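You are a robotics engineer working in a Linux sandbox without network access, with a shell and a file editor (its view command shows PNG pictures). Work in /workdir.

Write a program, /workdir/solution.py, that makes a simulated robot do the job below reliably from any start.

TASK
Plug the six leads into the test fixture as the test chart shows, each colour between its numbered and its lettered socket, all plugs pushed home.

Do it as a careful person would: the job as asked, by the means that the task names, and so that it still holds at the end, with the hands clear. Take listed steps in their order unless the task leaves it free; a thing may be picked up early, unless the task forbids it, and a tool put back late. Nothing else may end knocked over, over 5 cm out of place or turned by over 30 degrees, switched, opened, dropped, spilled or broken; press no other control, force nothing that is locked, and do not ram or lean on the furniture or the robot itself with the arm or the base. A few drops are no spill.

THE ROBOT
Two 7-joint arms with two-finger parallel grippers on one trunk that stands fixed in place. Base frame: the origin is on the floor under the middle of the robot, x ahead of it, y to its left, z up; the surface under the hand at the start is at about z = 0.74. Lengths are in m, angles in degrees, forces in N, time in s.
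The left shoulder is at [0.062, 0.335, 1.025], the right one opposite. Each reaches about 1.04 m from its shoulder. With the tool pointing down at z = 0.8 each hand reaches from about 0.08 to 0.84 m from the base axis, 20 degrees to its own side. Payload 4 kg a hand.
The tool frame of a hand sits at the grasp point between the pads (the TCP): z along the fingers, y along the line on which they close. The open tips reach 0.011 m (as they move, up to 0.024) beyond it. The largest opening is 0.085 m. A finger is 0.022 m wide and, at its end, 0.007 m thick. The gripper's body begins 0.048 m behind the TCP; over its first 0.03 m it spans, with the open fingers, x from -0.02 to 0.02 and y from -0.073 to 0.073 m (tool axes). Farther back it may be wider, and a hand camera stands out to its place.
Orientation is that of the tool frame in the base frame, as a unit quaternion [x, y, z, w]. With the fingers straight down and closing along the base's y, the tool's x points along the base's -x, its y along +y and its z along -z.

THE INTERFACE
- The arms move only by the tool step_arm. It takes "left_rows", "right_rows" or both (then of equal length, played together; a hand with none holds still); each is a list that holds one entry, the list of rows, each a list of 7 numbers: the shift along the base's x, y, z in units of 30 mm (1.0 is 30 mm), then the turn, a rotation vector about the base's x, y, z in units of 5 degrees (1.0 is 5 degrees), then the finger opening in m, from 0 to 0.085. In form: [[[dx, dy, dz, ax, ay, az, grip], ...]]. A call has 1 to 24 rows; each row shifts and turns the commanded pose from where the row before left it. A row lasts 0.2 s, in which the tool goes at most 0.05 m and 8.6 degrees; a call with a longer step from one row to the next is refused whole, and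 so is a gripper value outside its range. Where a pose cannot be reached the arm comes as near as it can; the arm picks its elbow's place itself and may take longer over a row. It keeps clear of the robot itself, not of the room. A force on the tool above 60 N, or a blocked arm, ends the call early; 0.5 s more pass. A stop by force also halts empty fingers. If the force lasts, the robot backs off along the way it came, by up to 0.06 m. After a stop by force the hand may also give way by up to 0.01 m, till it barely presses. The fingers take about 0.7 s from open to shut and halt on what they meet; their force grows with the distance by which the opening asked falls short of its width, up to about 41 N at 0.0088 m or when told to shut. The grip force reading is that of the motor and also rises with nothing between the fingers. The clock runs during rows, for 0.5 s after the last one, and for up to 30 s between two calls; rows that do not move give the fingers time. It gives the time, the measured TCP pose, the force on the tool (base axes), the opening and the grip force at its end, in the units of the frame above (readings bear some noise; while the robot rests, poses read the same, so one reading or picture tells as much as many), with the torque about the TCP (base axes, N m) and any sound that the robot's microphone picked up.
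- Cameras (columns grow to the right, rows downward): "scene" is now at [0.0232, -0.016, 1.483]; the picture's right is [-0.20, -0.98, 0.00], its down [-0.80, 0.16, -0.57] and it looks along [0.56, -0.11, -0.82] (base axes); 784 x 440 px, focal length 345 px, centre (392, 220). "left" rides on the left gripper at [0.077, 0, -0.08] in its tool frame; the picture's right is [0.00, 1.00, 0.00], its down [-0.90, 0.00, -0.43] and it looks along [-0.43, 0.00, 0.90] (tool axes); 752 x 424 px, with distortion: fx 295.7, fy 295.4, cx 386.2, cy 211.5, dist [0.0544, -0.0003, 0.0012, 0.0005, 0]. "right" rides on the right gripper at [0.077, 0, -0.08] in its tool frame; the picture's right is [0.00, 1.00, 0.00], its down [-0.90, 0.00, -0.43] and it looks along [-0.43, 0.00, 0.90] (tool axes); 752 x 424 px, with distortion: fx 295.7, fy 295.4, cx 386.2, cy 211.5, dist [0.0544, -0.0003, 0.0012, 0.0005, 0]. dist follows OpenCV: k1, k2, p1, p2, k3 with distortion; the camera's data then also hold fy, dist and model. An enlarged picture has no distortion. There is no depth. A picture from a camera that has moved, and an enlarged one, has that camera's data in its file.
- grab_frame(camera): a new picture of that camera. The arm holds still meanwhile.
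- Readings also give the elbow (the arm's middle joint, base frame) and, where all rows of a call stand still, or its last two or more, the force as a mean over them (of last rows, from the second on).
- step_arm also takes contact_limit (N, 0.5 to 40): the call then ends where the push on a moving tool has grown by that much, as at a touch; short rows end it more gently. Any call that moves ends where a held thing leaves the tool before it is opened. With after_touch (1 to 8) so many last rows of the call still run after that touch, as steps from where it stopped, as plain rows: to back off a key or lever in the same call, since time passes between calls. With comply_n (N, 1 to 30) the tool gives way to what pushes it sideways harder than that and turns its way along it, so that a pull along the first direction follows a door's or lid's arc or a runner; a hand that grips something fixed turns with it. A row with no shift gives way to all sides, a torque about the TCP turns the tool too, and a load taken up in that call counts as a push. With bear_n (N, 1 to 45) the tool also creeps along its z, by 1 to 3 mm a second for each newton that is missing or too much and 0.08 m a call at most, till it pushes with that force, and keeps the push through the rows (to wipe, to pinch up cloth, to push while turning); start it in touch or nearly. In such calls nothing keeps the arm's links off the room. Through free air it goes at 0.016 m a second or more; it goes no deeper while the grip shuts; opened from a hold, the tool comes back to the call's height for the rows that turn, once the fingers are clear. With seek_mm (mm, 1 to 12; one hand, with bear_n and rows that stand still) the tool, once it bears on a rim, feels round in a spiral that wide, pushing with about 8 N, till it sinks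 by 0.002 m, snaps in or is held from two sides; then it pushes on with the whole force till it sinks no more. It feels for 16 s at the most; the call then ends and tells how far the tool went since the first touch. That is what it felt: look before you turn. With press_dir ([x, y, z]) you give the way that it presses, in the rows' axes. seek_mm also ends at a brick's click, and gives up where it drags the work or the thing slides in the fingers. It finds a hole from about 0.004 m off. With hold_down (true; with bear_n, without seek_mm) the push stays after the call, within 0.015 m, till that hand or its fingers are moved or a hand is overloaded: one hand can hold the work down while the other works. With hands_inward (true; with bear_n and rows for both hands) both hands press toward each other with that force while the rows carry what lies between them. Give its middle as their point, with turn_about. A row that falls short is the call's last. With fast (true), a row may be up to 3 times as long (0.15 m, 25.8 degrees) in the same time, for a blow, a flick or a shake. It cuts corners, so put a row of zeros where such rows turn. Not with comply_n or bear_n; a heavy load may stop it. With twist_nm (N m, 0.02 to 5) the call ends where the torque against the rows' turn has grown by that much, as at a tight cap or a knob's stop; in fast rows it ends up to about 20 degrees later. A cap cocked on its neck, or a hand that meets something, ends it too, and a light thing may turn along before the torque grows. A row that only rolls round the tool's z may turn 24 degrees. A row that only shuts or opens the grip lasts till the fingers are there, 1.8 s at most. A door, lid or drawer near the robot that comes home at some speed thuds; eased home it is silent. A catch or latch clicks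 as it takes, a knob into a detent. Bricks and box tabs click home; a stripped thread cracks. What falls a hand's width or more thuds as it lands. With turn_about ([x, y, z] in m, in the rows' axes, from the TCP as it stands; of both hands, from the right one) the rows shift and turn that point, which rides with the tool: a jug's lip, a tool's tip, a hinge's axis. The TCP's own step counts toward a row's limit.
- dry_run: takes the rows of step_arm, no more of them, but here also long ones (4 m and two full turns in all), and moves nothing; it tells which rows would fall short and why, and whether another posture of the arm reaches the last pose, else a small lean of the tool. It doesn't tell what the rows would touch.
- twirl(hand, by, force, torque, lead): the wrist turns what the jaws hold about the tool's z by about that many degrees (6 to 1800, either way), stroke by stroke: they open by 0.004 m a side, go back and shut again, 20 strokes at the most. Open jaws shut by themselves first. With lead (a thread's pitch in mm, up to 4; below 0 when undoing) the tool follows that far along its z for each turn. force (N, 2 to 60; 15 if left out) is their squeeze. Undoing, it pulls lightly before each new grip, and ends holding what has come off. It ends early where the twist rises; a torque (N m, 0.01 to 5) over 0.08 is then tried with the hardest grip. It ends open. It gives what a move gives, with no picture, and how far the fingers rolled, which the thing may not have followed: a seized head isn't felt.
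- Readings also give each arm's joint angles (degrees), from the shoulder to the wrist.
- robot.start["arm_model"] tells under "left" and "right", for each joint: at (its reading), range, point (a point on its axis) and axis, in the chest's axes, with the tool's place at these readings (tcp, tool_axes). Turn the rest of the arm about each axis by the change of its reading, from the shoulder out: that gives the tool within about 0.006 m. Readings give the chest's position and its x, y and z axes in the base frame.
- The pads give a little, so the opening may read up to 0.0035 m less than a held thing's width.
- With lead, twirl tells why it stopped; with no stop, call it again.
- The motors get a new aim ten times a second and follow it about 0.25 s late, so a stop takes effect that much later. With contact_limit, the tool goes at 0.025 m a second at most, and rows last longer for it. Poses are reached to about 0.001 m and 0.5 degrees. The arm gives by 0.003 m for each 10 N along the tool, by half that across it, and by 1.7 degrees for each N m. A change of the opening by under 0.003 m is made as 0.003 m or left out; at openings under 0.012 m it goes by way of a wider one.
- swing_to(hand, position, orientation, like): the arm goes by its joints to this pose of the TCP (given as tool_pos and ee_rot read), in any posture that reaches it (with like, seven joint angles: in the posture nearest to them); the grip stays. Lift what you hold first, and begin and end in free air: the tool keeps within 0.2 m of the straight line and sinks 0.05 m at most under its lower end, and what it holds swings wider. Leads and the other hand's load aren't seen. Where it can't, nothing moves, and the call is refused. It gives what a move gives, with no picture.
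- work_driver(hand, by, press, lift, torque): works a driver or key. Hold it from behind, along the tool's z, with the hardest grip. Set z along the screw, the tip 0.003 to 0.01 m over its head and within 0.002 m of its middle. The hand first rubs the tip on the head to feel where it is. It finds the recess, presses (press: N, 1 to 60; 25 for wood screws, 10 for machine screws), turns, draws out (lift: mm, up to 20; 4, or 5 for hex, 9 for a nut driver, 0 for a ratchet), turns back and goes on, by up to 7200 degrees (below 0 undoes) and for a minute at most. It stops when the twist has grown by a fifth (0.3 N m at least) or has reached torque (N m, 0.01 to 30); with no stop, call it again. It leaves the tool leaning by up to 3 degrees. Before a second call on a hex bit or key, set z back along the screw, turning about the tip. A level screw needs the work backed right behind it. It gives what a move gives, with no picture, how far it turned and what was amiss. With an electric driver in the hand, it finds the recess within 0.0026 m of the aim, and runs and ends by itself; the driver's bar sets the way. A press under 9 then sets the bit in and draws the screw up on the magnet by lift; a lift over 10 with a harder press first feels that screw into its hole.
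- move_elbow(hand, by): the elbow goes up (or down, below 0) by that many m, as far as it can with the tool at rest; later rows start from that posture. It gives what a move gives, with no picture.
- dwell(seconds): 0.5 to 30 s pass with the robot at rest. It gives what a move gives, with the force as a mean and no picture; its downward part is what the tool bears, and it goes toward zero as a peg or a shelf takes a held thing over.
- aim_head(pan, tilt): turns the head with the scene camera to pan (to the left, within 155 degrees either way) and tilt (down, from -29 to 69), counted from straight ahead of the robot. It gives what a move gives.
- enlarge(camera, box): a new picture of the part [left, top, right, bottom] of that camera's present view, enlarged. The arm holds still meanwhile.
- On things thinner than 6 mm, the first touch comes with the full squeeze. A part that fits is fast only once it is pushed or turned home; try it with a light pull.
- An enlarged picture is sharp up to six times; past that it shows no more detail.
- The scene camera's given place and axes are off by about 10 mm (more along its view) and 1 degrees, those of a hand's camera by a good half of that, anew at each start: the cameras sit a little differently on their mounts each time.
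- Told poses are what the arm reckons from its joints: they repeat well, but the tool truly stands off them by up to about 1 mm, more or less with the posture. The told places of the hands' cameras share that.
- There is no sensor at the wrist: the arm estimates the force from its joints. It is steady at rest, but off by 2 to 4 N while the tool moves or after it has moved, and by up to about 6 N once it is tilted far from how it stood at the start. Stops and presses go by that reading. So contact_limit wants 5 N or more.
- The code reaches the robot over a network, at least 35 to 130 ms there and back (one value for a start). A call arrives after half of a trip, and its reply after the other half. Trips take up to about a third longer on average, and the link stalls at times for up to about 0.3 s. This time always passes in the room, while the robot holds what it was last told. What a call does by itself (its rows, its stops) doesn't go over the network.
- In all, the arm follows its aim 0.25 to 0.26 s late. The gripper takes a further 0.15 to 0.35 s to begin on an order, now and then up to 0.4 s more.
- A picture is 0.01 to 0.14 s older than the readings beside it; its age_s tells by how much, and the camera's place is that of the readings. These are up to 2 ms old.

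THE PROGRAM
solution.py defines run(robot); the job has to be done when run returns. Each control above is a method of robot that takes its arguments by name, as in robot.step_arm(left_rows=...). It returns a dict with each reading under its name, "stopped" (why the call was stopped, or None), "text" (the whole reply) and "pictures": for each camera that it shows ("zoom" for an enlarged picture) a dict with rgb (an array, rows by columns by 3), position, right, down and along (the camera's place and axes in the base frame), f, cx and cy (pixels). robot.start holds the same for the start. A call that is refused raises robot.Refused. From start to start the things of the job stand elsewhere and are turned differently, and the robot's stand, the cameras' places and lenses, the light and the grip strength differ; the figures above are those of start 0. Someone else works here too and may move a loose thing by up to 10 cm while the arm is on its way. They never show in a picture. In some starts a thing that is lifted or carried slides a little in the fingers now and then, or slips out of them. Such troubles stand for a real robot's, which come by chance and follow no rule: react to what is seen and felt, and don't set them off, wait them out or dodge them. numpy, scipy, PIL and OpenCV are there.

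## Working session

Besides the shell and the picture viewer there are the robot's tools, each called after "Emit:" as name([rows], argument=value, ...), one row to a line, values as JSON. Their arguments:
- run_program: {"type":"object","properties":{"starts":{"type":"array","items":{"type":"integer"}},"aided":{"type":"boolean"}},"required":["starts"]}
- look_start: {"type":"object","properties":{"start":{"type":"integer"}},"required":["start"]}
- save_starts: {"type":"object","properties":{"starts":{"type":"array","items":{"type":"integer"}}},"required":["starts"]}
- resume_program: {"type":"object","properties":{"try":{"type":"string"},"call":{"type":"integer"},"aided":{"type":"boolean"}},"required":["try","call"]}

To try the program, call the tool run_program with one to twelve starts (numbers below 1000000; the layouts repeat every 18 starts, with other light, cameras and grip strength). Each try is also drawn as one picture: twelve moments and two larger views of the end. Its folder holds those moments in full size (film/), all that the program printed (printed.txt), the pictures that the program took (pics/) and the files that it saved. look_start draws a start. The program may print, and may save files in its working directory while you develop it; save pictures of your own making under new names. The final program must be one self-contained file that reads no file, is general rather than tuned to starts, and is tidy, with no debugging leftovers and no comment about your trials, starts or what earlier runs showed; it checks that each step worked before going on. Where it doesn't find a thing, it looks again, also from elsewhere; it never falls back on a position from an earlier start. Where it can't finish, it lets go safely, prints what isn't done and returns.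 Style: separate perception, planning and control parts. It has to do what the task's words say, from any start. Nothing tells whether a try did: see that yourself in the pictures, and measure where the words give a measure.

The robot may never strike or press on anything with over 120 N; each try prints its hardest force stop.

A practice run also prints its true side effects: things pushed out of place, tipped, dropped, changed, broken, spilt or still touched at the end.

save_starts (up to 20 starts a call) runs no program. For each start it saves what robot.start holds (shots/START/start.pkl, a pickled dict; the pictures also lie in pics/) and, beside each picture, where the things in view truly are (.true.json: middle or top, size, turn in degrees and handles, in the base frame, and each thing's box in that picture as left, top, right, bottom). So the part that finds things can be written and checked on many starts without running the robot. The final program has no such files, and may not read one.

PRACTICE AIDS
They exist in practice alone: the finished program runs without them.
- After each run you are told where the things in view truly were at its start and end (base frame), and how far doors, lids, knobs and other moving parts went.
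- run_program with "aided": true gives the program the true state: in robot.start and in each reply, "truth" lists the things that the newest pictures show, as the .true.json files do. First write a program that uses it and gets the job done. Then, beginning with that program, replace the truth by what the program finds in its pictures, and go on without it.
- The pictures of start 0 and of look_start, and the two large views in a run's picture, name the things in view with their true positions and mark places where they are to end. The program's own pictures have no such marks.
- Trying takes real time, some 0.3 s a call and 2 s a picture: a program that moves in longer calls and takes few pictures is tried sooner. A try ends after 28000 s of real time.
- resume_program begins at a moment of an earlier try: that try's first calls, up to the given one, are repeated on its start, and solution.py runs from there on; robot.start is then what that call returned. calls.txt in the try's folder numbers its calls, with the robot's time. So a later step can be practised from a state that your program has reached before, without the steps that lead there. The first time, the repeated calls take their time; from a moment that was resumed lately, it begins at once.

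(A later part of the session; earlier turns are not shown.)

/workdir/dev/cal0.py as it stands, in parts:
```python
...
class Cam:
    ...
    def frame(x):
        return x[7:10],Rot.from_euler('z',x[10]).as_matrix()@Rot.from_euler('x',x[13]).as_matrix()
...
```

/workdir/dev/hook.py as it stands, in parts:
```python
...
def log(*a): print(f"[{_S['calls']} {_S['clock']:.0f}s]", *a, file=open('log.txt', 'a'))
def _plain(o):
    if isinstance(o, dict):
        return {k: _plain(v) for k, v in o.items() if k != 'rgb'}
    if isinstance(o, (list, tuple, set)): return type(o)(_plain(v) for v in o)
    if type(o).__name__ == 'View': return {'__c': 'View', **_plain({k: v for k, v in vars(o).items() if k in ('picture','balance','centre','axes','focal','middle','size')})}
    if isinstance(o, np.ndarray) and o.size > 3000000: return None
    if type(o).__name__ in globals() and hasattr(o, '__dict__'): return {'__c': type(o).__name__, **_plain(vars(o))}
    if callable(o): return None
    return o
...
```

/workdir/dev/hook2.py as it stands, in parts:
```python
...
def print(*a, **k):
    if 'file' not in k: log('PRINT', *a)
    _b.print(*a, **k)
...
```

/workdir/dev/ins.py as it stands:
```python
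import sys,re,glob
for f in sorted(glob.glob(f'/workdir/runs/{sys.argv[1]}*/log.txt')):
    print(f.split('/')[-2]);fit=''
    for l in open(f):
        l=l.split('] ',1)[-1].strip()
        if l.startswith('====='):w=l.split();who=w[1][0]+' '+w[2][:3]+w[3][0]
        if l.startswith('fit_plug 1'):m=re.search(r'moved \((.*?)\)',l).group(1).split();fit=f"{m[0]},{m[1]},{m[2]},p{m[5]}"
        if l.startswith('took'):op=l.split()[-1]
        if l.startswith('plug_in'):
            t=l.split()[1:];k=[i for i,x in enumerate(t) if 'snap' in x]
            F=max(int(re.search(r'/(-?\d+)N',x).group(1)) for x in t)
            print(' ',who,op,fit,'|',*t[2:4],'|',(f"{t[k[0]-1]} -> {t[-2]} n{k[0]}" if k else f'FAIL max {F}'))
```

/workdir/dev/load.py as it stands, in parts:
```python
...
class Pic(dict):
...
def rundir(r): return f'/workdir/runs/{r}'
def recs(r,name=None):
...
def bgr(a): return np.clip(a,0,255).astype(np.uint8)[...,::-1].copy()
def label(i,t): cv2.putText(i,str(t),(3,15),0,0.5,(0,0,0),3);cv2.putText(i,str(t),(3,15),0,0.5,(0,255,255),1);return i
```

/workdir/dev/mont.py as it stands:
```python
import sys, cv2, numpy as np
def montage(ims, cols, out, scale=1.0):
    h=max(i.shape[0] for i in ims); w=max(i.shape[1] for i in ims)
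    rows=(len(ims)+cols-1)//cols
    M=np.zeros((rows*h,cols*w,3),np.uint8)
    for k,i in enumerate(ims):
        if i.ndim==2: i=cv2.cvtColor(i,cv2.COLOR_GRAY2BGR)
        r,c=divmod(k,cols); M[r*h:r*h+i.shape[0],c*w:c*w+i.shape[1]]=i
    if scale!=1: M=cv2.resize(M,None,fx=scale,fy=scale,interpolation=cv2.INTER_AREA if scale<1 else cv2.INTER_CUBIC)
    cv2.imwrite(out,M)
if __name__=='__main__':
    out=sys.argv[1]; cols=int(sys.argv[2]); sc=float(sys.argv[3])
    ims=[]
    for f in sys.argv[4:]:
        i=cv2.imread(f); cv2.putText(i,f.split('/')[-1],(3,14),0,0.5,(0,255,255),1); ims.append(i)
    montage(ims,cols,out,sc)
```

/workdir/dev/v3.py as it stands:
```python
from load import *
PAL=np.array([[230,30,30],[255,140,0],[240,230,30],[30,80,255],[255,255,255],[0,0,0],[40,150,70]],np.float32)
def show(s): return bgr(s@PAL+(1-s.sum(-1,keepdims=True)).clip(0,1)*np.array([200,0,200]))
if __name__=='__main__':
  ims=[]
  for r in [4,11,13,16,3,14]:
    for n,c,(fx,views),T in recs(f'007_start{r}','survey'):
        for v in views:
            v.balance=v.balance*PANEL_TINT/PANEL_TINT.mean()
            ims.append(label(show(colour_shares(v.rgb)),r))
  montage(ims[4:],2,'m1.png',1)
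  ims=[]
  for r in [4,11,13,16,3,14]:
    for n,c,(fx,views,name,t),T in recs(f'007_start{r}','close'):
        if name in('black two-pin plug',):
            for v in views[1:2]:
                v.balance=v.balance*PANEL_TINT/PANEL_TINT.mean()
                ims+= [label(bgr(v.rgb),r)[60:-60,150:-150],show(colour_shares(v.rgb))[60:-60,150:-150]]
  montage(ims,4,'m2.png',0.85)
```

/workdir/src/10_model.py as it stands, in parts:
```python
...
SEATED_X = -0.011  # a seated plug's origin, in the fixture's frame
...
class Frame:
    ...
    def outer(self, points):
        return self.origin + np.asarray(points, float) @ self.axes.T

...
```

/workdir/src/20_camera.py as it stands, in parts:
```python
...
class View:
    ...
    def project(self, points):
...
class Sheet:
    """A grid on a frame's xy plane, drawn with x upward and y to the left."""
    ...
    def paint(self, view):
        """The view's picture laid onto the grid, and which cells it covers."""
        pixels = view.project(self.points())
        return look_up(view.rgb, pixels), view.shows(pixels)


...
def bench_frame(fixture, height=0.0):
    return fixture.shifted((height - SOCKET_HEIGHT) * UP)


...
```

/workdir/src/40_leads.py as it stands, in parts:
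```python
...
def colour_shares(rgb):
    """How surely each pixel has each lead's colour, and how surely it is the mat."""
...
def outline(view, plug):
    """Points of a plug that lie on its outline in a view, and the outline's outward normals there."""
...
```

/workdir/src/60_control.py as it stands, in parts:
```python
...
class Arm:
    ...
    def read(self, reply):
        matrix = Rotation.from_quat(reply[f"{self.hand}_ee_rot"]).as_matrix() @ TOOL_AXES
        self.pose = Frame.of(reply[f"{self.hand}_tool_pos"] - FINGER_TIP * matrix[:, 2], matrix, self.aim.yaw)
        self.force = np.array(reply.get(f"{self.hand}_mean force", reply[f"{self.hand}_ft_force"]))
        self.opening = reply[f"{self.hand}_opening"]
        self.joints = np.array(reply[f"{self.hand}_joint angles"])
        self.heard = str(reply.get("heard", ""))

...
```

```bash
cd /workdir
cat runs/008_start3/pics/$(ls runs/008_start3/pics | grep zoom.json | head -1) | head -c 600; cd dev; cat > surv0.py <<'E'
from load import *
import json
r=sys.argv[1];d=rundir(r)
files=sorted(glob.glob(d+'/pics/*zoom.json'),key=lambda f:int(os.path.basename(f).split('_')[0]))
J=[json.load(open(f)) for f in files];k=0;ims=[]
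who=[l.split()[3:6] for l in open(d+'/log.txt') if '=====' in l]
for i,(n,c,(S,fx,e,w,plugs),T) in enumerate(recs(r,'layout')):
    sh=Sheet(bench_frame(fx,0.005),(-0.42,0.06),(-0.42,0.42),0.0016);im=np.zeros(sh.shape+(3,),np.float32)
    for s in S:
        p=s.view.picture
        while abs(J[k]['f']-p['f'])>0.1 or abs(J[k]['cx']-p['cx'])>0.1:k+=1
        s.view.picture=Pic(p,file=files[k][:-4]+'png');k+=1
        rgb,seen=sh.paint(s.view);im[seen]=rgb[seen]
    ims.append(label(bgr(im),f"{i} next {' '.join(who[i]) if i<len(who) else ''}"))
sel=eval(sys.argv[2]);montage([ims[i] for i in sel],3,'m1.png');print(len(ims))
E
du -sh ../runs/008_start3; df -h /workdir | tail -1; python3 surv0.py 008_start3 "[4,5,7,8,10,11,12,13,14,16,17,-1]"
```

```text
{"position": [0.0195, 0.0178, 1.4796], "right": [0.2291, -0.9734, 0.0], "down": [-0.8211, -0.1933, -0.5371], "along": [0.5228, 0.1231, -0.8435], "f": 864.8, "cx": 326.7, "cy": 311.7, "age_s": 0.052}2.9G	../runs/008_start3
/dev/vda        252G   12G   70G  14% /
34
```

View /workdir/dev/m1.png

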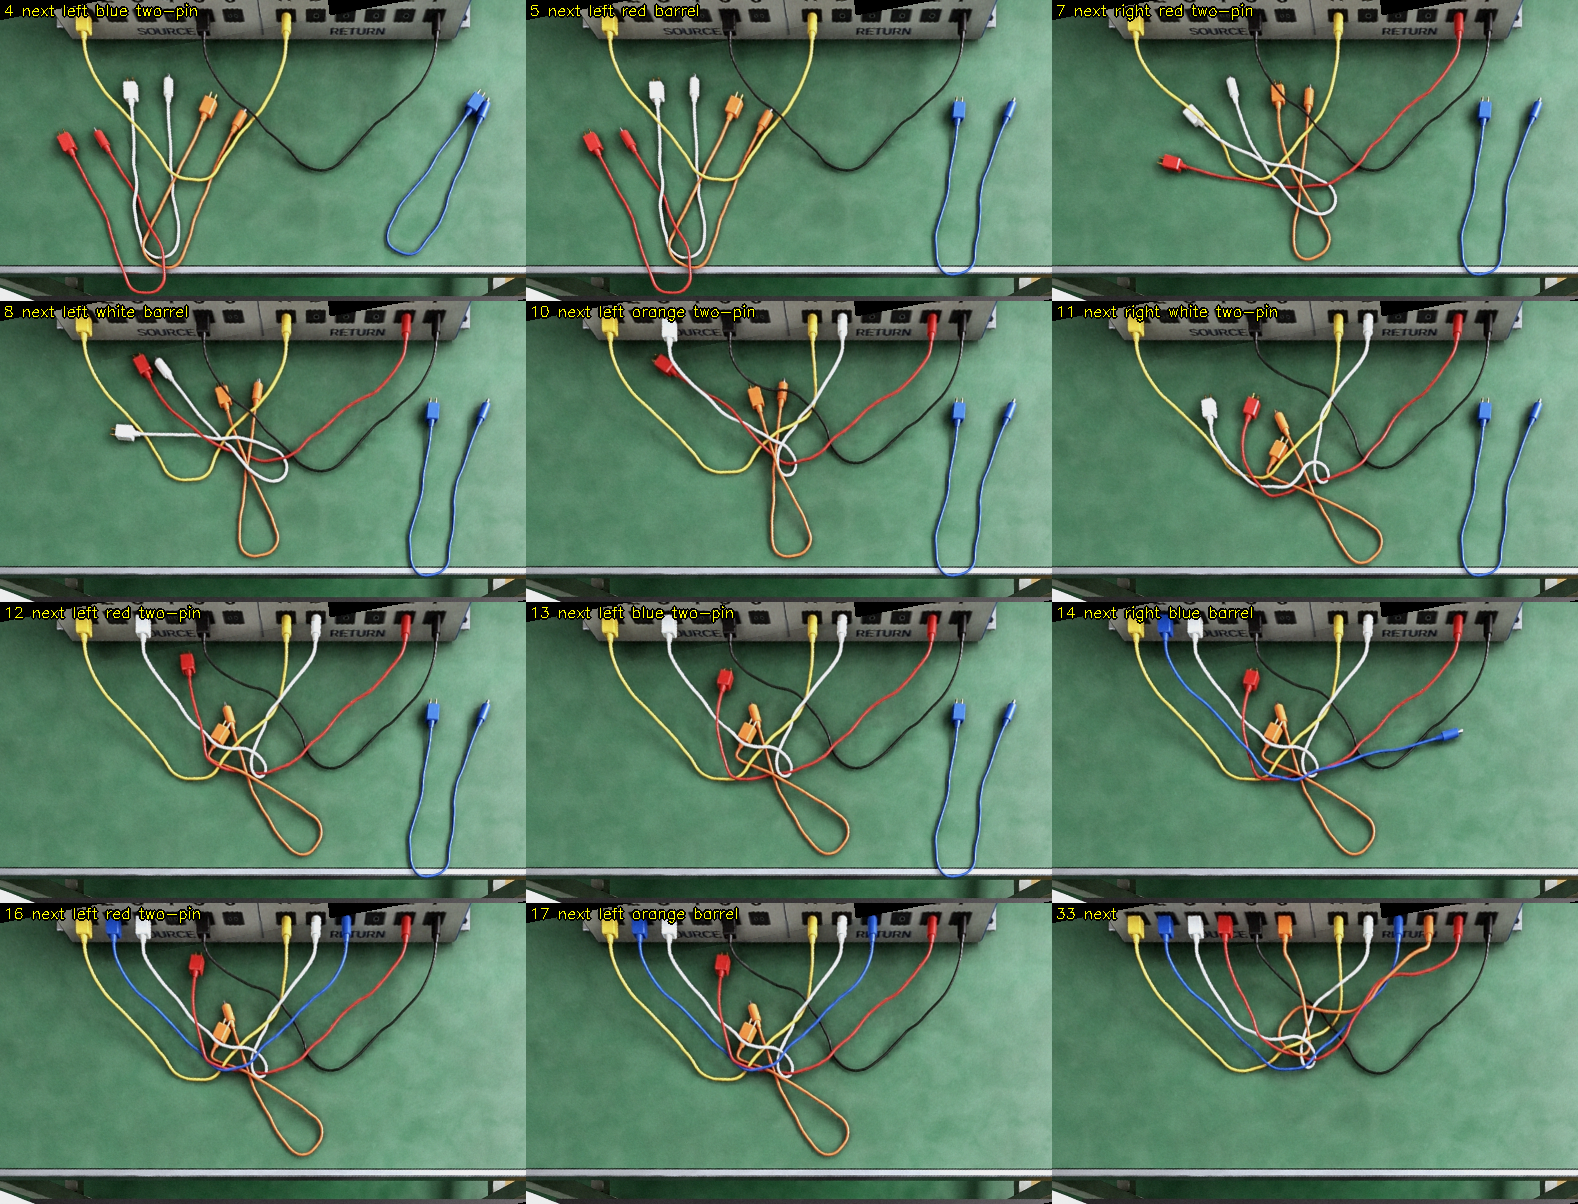

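```bash
cd /workdir
python3 - <<'E'
p='/workdir/dev/hook.py';s=open(p).read()
s=s.replace("if k != 'rgb'}","if k not in ('rgb', 'shares', 'blank')}")
open(p,'w').write(s)
E
cd dev; for s in 0 4 13; do echo $s; grep -E "=====|PRINT|MISSING|NOT SHOWN" ../runs/008_start$s/log.txt | sed -E 's/^\[[^]]*\] //; s/__init__.*MISSING/MISSING/; s/===== (.)[a-z]* (...)[a-z]* (.)[a-z-]* .*/\1:\2\3/; s/PRINT.*plug: /  !/' | head -42 | tr '\n' ' '; echo; done
python3 surv0.py 008_start0 "[-4,-2,-1]"; cp m1.png a.png; python3 surv0.py 008_start4 "[3,4,-1]"; cp m1.png b.png;  python3 surv0.py 008_start13 "[6,8,10]"; python3 mont.py m1.png 1 1 a.png b.png m1.png
```

```text
0
l:whit r:whib r:blab r:blat r:redb l:redt   !it did not snap home r:redt r:blub r:orab r:orat r:yelt   !it did not snap home r:yelt r:yelb l:yelb r:yelb r:blut r:blut   !it has moved r:blut   !it did not snap home PRINT Not plugged in: orange two-pin, blue two-pin 
4
l:whit l:whib l:blut   !it did not snap home r:blub l:blat r:blab l:redb l:redt r:redt   !it did not snap home l:redt r:orab l:orat   !the fingers came down on something l:orat l:yelt   !it did not snap home r:yelb r:orat   !it did not snap home r:yelb l:yelt   !it was not seen from close by l:yelt   !it was not seen from close by l:yelt   !it was not seen from close by l:yelt   !it was not seen from close by l:yelt   !it was not seen from close by l:orat   !it was not seen from close by l:yelt   !it was not seen from close by l:orat   !it was not seen from close by l:yelt   !it was not seen from close by l:orat   !it was not seen from close by 
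13
l:orat r:orab r:blab r:blat l:blat r:blut r:blub r:redb l:redt l:yelt r:yelb l:yelb l:whit   !the fingers shut to 0.0 mm l:whib   !it was not seen from close by r:whib   !it was not seen from close by l:whit   !the fingers shut to 0.0 mm r:whib   !it was not seen from close by l:whit r:whib   !it was not seen from close by l:whib r:whib l:whib r:whit   !the fingers came down on something r:whit l:whit PRINT All twelve plugs are home. 
45
45
26
```

View /workdir/dev/m1.png

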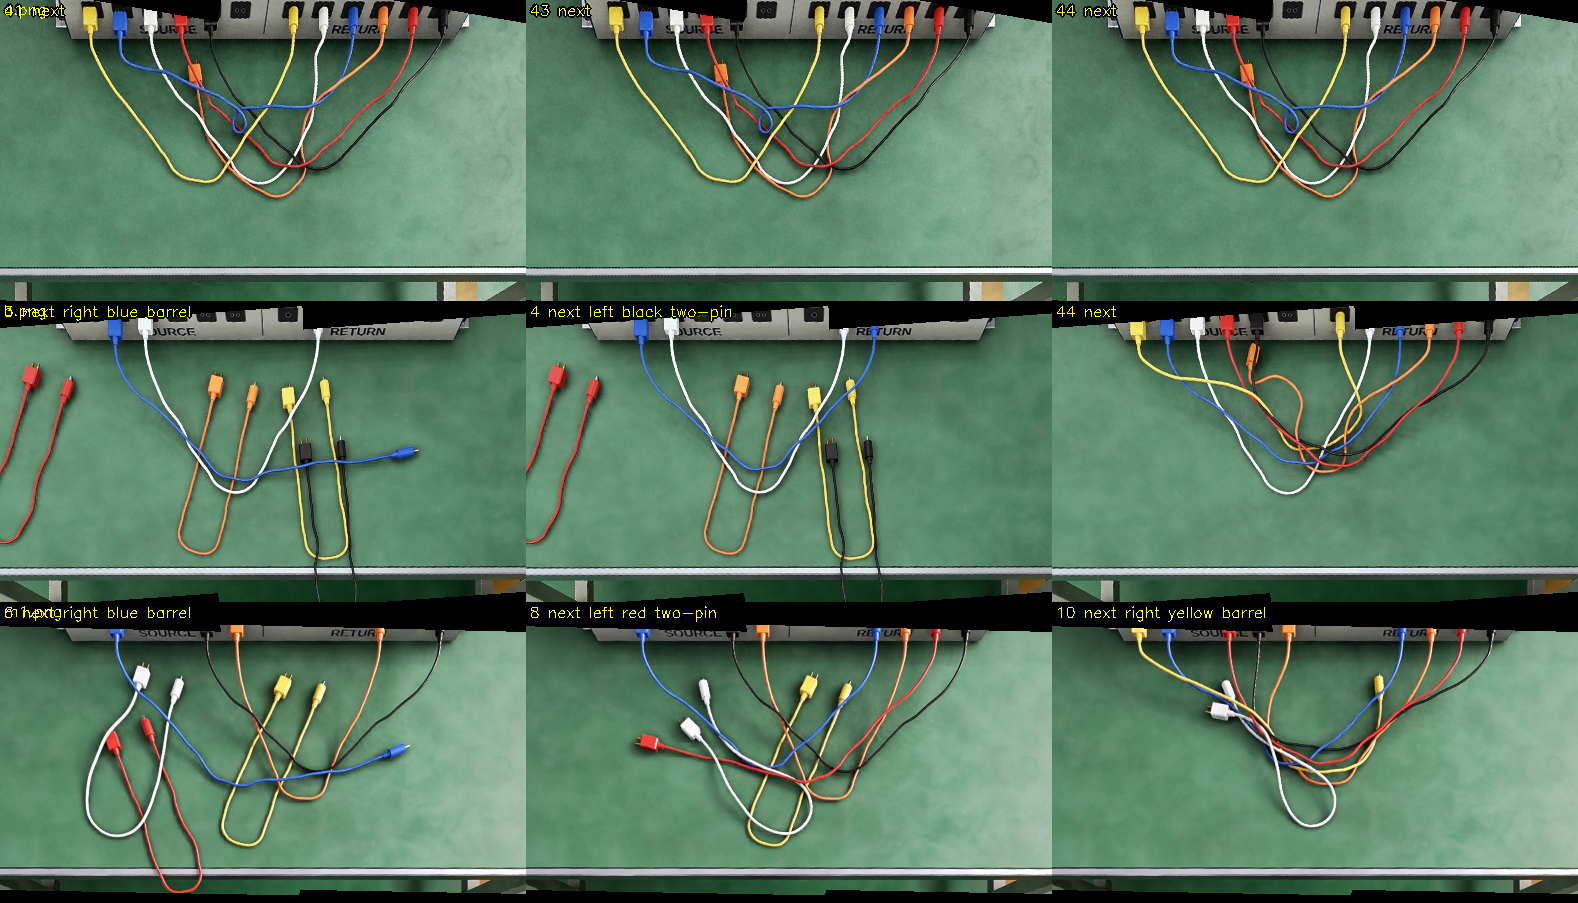

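```bash
cd /workdir && grep -n -iE "stop|force" runs/008_start0/calls.txt | grep -v "bear_n" | cut -c1-250 | head; head -3 runs/008_start0/calls.txt | cut -c1-200; grep -n "__init__" runs/008_start0/log.txt | tail -1 | cut -c1-200; grep -A8 "===== right orange two" runs/008_start0/log.txt | cut -c1-200; grep "plug_in" runs/008_start0/log.txt | awk '{print NF, $(NF-9), $(NF-8),$(NF-7), $(NF-6), $(NF-5),$(NF-4),$(NF-3),$(NF-2),$(NF-1),$NF}' | awk '$1>25'
```

```text
1 3.2 s swing_to
2 7.8 s swing_to
3 9.0 s aim_head
179:[0 0s] __init__ blut(19,228,0,q0.9) orat(26,-191,172,q0.8)
[0 0s] ===== right orange two-pin (653.8 -25.2 746.9 | 0.0 0.0 0.0) q0.81
[0 0s] fit_plug 3 orange two-pin (655.1 -24.7 746.9 | 1.0 0.4 -1.0) q0.80 moved (0.3 -0.4 -0.4 | 1.0 0.4 -1.0) (0.1s)
[0 0s] grasp (-48.0 0.0 -5.9 | 0.0 -0.0 0.0) open 14 yaw 1 snag 70
[0 0s] fit_plug 1 orange two-pin (654.8 -25.1 747.3 | 1.0 0.0 -0.0) q0.66 moved (-0.3 -0.4 0.0 | 0.0 0.0 -0.0) (0.1s)
[0 0s] took (47.1 -0.0 3.1 | 0.0 -0.1 0.0) 1.6
[0 0s] resting_pose (527.8 19.1 743.7 | -0.1 0.1 0.0)
[0 0s] __init__ blut(-57,-267,-45,q0.8) orat(30,-192,0,q0.8) yelb(-61,-102,22,q0.6) yelt(-84,-46,22,q0.9)
[0 0s] ===== right yellow two-pin (640.5 -157.2 746.9 | 22.5 0.0 0.0) q0.94
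[0 0s] fit_plug 3 yellow two-pin (641.6 -157.5 746.8 | 23.6 -0.1 -0.2) q0.95 moved (-0.0 -0.3 -0.4 | 1.1 -0.1 -0.2) (0.1s)
37 -29.6,-1.6,-3.9/27N -29.6,-1.7,-4.2/31N -29.6,-2.0,-4.3/32N -29.7,-2.0,-4.2/34N -29.7,-1.8,-4.2/34N -29.7,-1.5,-4.1/34N -29.7,-1.4,-4.0/36N -30.2,-1.0,-3.2/6N -30.1,-1.0,-3.2/5N -30.1,-1.0,-3.2/5N
34 -28.8,2.4,-6.6/17N -28.7,2.8,-6.9/23N -28.2,3.1,-7.1/27N -28.2,3.3,-7.0/30N -28.2,3.3,-6.9/31N -28.3,3.3,-6.8/32N -28.2,3.4,-6.8/34N -28.2,3.4,-6.8/34N -28.2,3.4,-6.7/34N -28.2,3.4,-6.7/34N
31 -27.9,1.1,0.5/9N -27.8,1.1,0.5/14N -27.7,1.3,0.3/21N -27.9,1.7,0.0/25N -27.9,1.9,0.1/28N -27.9,1.9,0.2/29N -27.8,2.0,0.2/30N -27.8,2.2,0.2/30N -27.7,2.3,-0.0/30N -27.7,2.3,0.1/30N
```

```bash
cd /workdir && grep -A7 "===== right blue two" runs/008_start0/log.txt | grep -v __init__ | cut -c8-330; rm runs/008*/rec.pkl.bak 2>/dev/null; tail -n +560 runs/008_start0/calls.txt | head -90 | awk '{printf "%s:%s:%s ",$1,$2,substr($4,1,4)}'
```

```text
===== right blue two-pin (666.9 -377.2 746.9 | -45.0 0.0 0.0) q0.86
fit_plug 3 blue two-pin (669.3 -377.5 746.7 | -42.5 -0.8 1.1) q0.76 moved (0.4 0.0 -0.5 | 2.5 -0.8 1.1) (0.1s)
grasp (-28.0 0.0 -3.1 | 0.0 15.0 -0.0) open 19 yaw -42 snag 0
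fit_plug 1 blue two-pin (668.2 -378.0 747.3 | -43.1 -0.0 -0.0) q0.32 moved (-0.5 -1.1 -0.0 | -0.6 -0.0 -0.0) (0.1s)
took (27.6 0.0 -4.4 | 0.0 -15.1 0.0) 2.9
resting_pose (566.2 -351.0 744.0 | -0.1 15.1 -0.0)
===== right blue two-pin (610.9 -401.1 746.9 | -60.0 0.0 0.0) q0.93
fit_plug 3 blue two-pin (612.9 -401.7 746.9 | -62.0 -2.4 -0.3) q0.66 moved (1.4 -0.8 -0.4 | -2.0 -2.4 -0.3) (0.1s)
grasp (-5.0 0.0 -1.9 | -0.0 19.0 -0.0) open 29 yaw -62 snag 0
fit_plug 1 blue two-pin (612.3 -401.9 747.4 | -62.4 -0.5 -0.0) q-0.17 moved (-0.1 -0.6 -0.0 | -0.4 -0.0 0.0) (0.1s)
PRINT blue two-pin plug: it has moved
===== right blue two-pin (610.9 -401.1 746.9 | -60.0 0.0 0.0) q0.93
fit_plug 3 blue two-pin (613.0 -401.7 746.6 | -62.2 -2.1 -0.4) q0.63 moved (0.1 -1.1 -0.7 | -2.2 -2.1 -0.4) (0.1s)
grasp (-5.0 -0.0 -1.9 | -0.0 19.0 0.0) open 29 yaw -62 snag 0
fit_plug 1 blue two-pin (612.3 -402.3 747.3 | -62.5 -0.1 -0.0) q0.43 moved (0.2 -0.9 -0.0 | -0.2 -0.0 0.0) (0.1s)
took (6.2 0.0 0.5 | 0.0 -18.7 0.0) 18.7
fit_plug 1 blue two-pin (575.2 108.6 828.6 | -1.1 3.0 0.2) q0.82 moved (-0.8 -0.6 1.0 | -0.3 2.9 -0.0) (0.1s)
push_from_behind False
plug_in -21.4,-0.2,-0.5/-1N -14.5,0.1,-0.1/0N -9.9,0.3,3.1/9N -9.8,0.4,3.3/8N -9.8,0.5,3.4/16N -9.7,0.3,3.6/23N -9.7,0.4,3.7/28N -9.7,0.4,3.9/30N -9.8,0.6,4.0/30N -9.7,0.6,4.1/32N -9.7,0.5,3.9/33N -9.7,0.5,3.9/33N -9.6,0.5,3.9/33N 4.2,3.9,4.0/20N -5.2,-1.2,-2.6/-1N -31.7,1.6,-0.7/-1N -30.8,1.6,0.8/-1N -28.1,1.1,1.1/3N -27
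560:902.8:step 561:904.1:step 562:907.2:step 563:909.0:swin 564:909.1:enla 565:909.2:enla 566:909.3:enla 567:919.5:step 568:920.3:step 569:920.3:enla 570:921.5:step 571:922.3:step 572:922.4:enla 573:923.7:step 574:924.5:step 575:924.5:enla 576:925.9:dry_ 577:927.8:step 578:929.3:step 579:929.4:enla 580:931.2:step 581:932.6:step 582:934.1:step 583:934.9:step 584:936.5:step 585:937.9:step 586:939.3:step 587:940.6:step 588:942.5:step 589:947.0:step 590:948.9:swin 591:948.9:enla 592:949.0:enla 593:949.2:enla 594:958.8:step 595:960.3:step 596:960.3:enla 597:961.5:step 598:962.3:step 599:962.4:enla 600:963.6:step 601:964.4:step 602:964.4:enla 603:965.5:dry_ 604:967.0:step 605:968.6:step 606:968.6:enla 607:970.3:step 608:971.7:step 609:973.2:step 610:974.2:step 611:974.2:enla 612:976.3:step 613:977.3:step 614:978.0:step 615:995.2:step 616:996.1:step 617:997.1:step 618:997.8:step 619:998.6:step 620:1000.4:step 621:1001.9:step 622:1005.4:step 623:1007.0:swin 624:1007.0:enla 625:1007.1:enla 626:1007.3:enla 627:1011.5:enla 628:1011.6:enla 629:1011.8:enla 630:1019.2:step 631:1020.7:step 632:1020.7:enla 633:1021.9:step 634:1022.7:step 635:1022.7:enla 636:1024.0:step 637:1024.7:step 638:1024.8:enla 639:1026.4:dry_ 640:1028.2:step 641:1029.9:step 642:1030.0:enla 643:1031.7:step 644:1033.2:step 645:1034.8:step 646:1035.9:step 647:1036.7:step 648:1038.8:step 649:1039.7:step 
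```

```bash
cd /workdir/dev && cat > old.py <<'E'
from load import *
import json
def fix(r):
    d=rundir(r)
    files=sorted(glob.glob(d+'/pics/*zoom.json'),key=lambda f:int(os.path.basename(f).split('_')[0]))
    J=[json.load(open(f)) for f in files];k=0;out=[]
    for n,c,o,T in recs(r,'layout,fit_plug'):
        S=o[0] if n=='layout' else o[0][0]
        for s in S:
            p=s.view.picture
            while abs(J[k]['f']-p['f'])>0.1 or abs(J[k]['cx']-p['cx'])>0.1 or np.abs(J[k]['position']-p['position']).max()>0.0003:k+=1
            s.view.picture=Pic(p,file=files[k][:-4]+'png');k+=1
        out.append((n,[s.view for s in S],o[1:] if n=='layout' else (o[0][1],o[0][2],o[2])))
    return out
if __name__=='__main__':
    pickle.dump({s:fix(f'008_start{s}') for s in (0,3,4,13)},open('r8.pkl','wb'))
E
python3 old.py && rm ../runs/008*/rec.pkl; cat > v6.py <<'E'
from load import *
from v3 import show
R=pickle.load(open('r8.pkl','rb'));ims=[]
for s,L in R.items():
    for n,V,o in L:
        if n=='fit_plug' and len(V)==1 and o[2].quality<0.42 and len(ims)<24:
            v=V[0];a=bgr(v.rgb);b=show(colour_shares(v.rgb))
            for u in v.project(o[2].frame.outer(outline(v,o[2])[0])):cv2.circle(b,tuple(u.astype(int).tolist()),1,(255,0,255),-1)
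            ims+=[label(a[:,130:-130].copy(),f"{s} {o[2].colour} {o[2].quality:.2f}"),b[:,130:-130]]
montage(ims,6,'m1.png',0.52)
E
python3 v6.py
```

```text
(no output)
```

View /workdir/dev/m1.png

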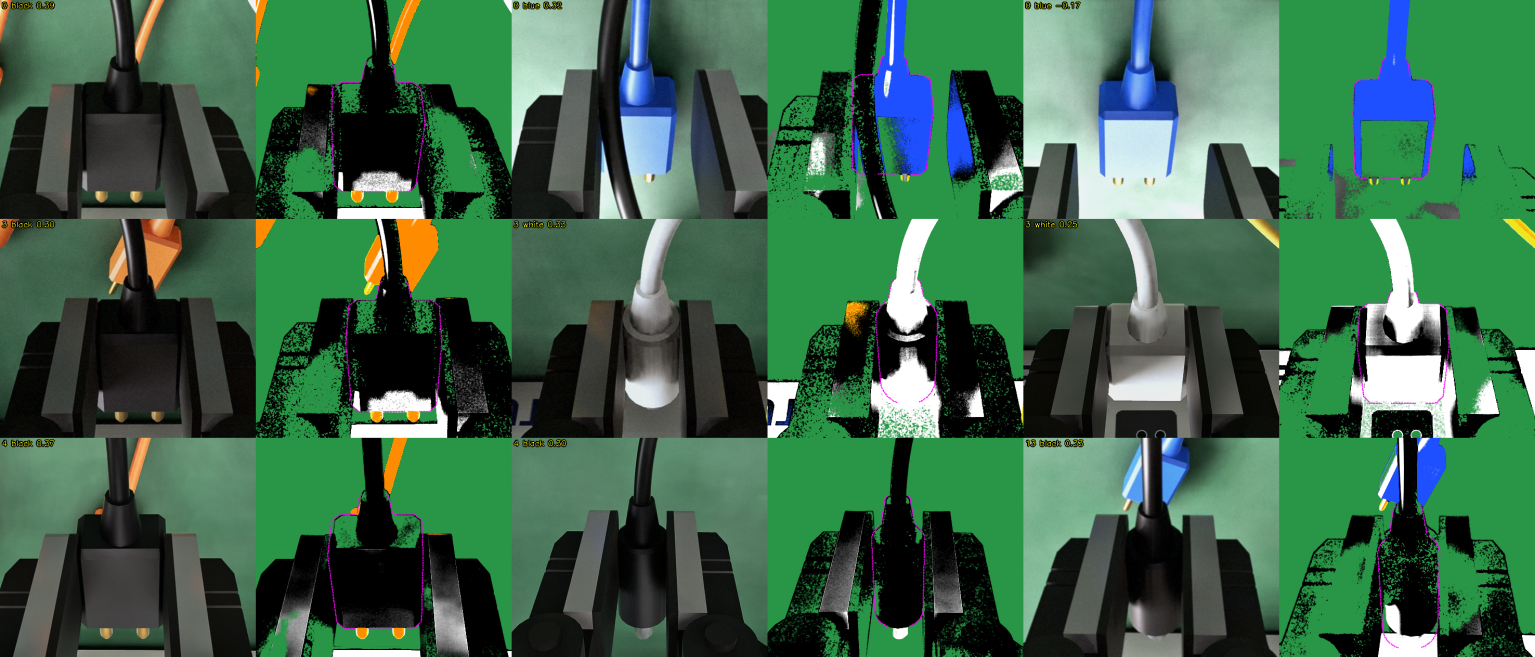

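```bash
cd /workdir
cd dev; cat > v7.py <<'E'
from load import *
import json
R=pickle.load(open('r8.pkl','rb'));ims=[];F={}
for s,L in R.items():
    F[s]=[]
    for n,V,o in L:
        if n!='layout':continue
        f=V[0].picture['file'];k=int(os.path.basename(f).split('_')[0]);g=os.path.dirname(f)+f'/{k-1:03d}_zoom'
        j=json.load(open(g+'.json'));v=object.__new__(View);v.__dict__.update(V[0].__dict__)
        v.picture=Pic(j,file=g+'.png');v.focal=np.array([j['f']]*2);v.middle=np.array([j['cx'],j['cy']])-.5
        F[s].append((v,o[0],o[2]))
pickle.dump(F,open('faces.pkl','wb'))
for s in F:
    v,fx,_=F[s][-1];w=int(v.project(fx.origin)[1]);ims.append(bgr(v.rgb)[w-70:w+90])
montage(ims,1,'m1.png',1.7)
E
python3 v7.py
```

```text
Traceback (most recent call last):
  File "/workdir/dev/v7.py", line 9, in <module>
    j=json.load(open(g+'.json'));v=object.__new__(View);v.__dict__.update(V[0].__dict__)
                ~~~~^^^^^^^^^^^
FileNotFoundError: [Errno 2] No such file or directory: '/workdir/runs/008_start0/pics/822_zoom.json'
```

View /workdir/dev/m1.png

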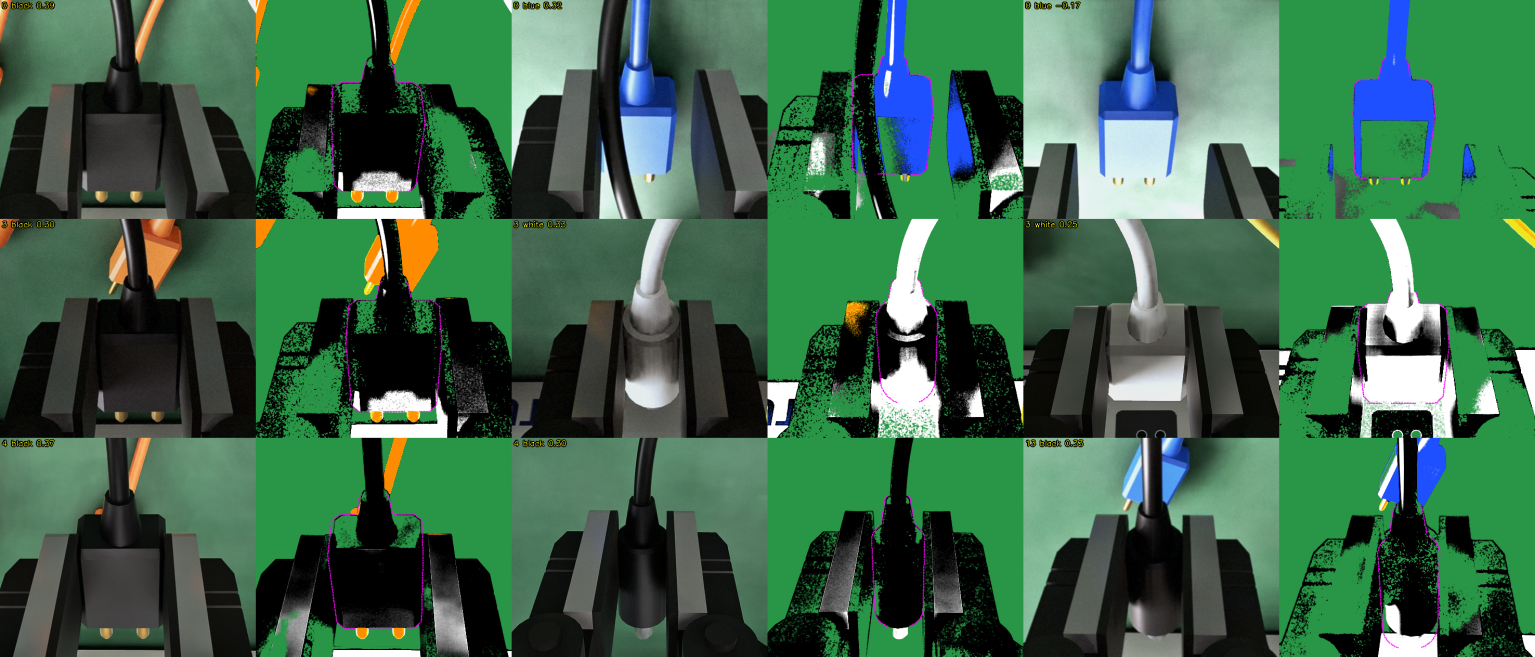

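```bash
cd /workdir/dev && python3 - <<'E'
s=open('v7.py').read()
s=s.replace("k=int(os.path.basename(f).split('_')[0]);g=os.path.dirname(f)+f'/{k-1:03d}_zoom'","A=sorted(glob.glob(os.path.dirname(f)+'/*zoom.png'),key=lambda f:int(os.path.basename(f).split('_')[0]));g=A[A.index(f)-1][:-4]")
open('v7.py','w').write(s)
E
python3 v7.py && echo ok
```

```text
ok
```

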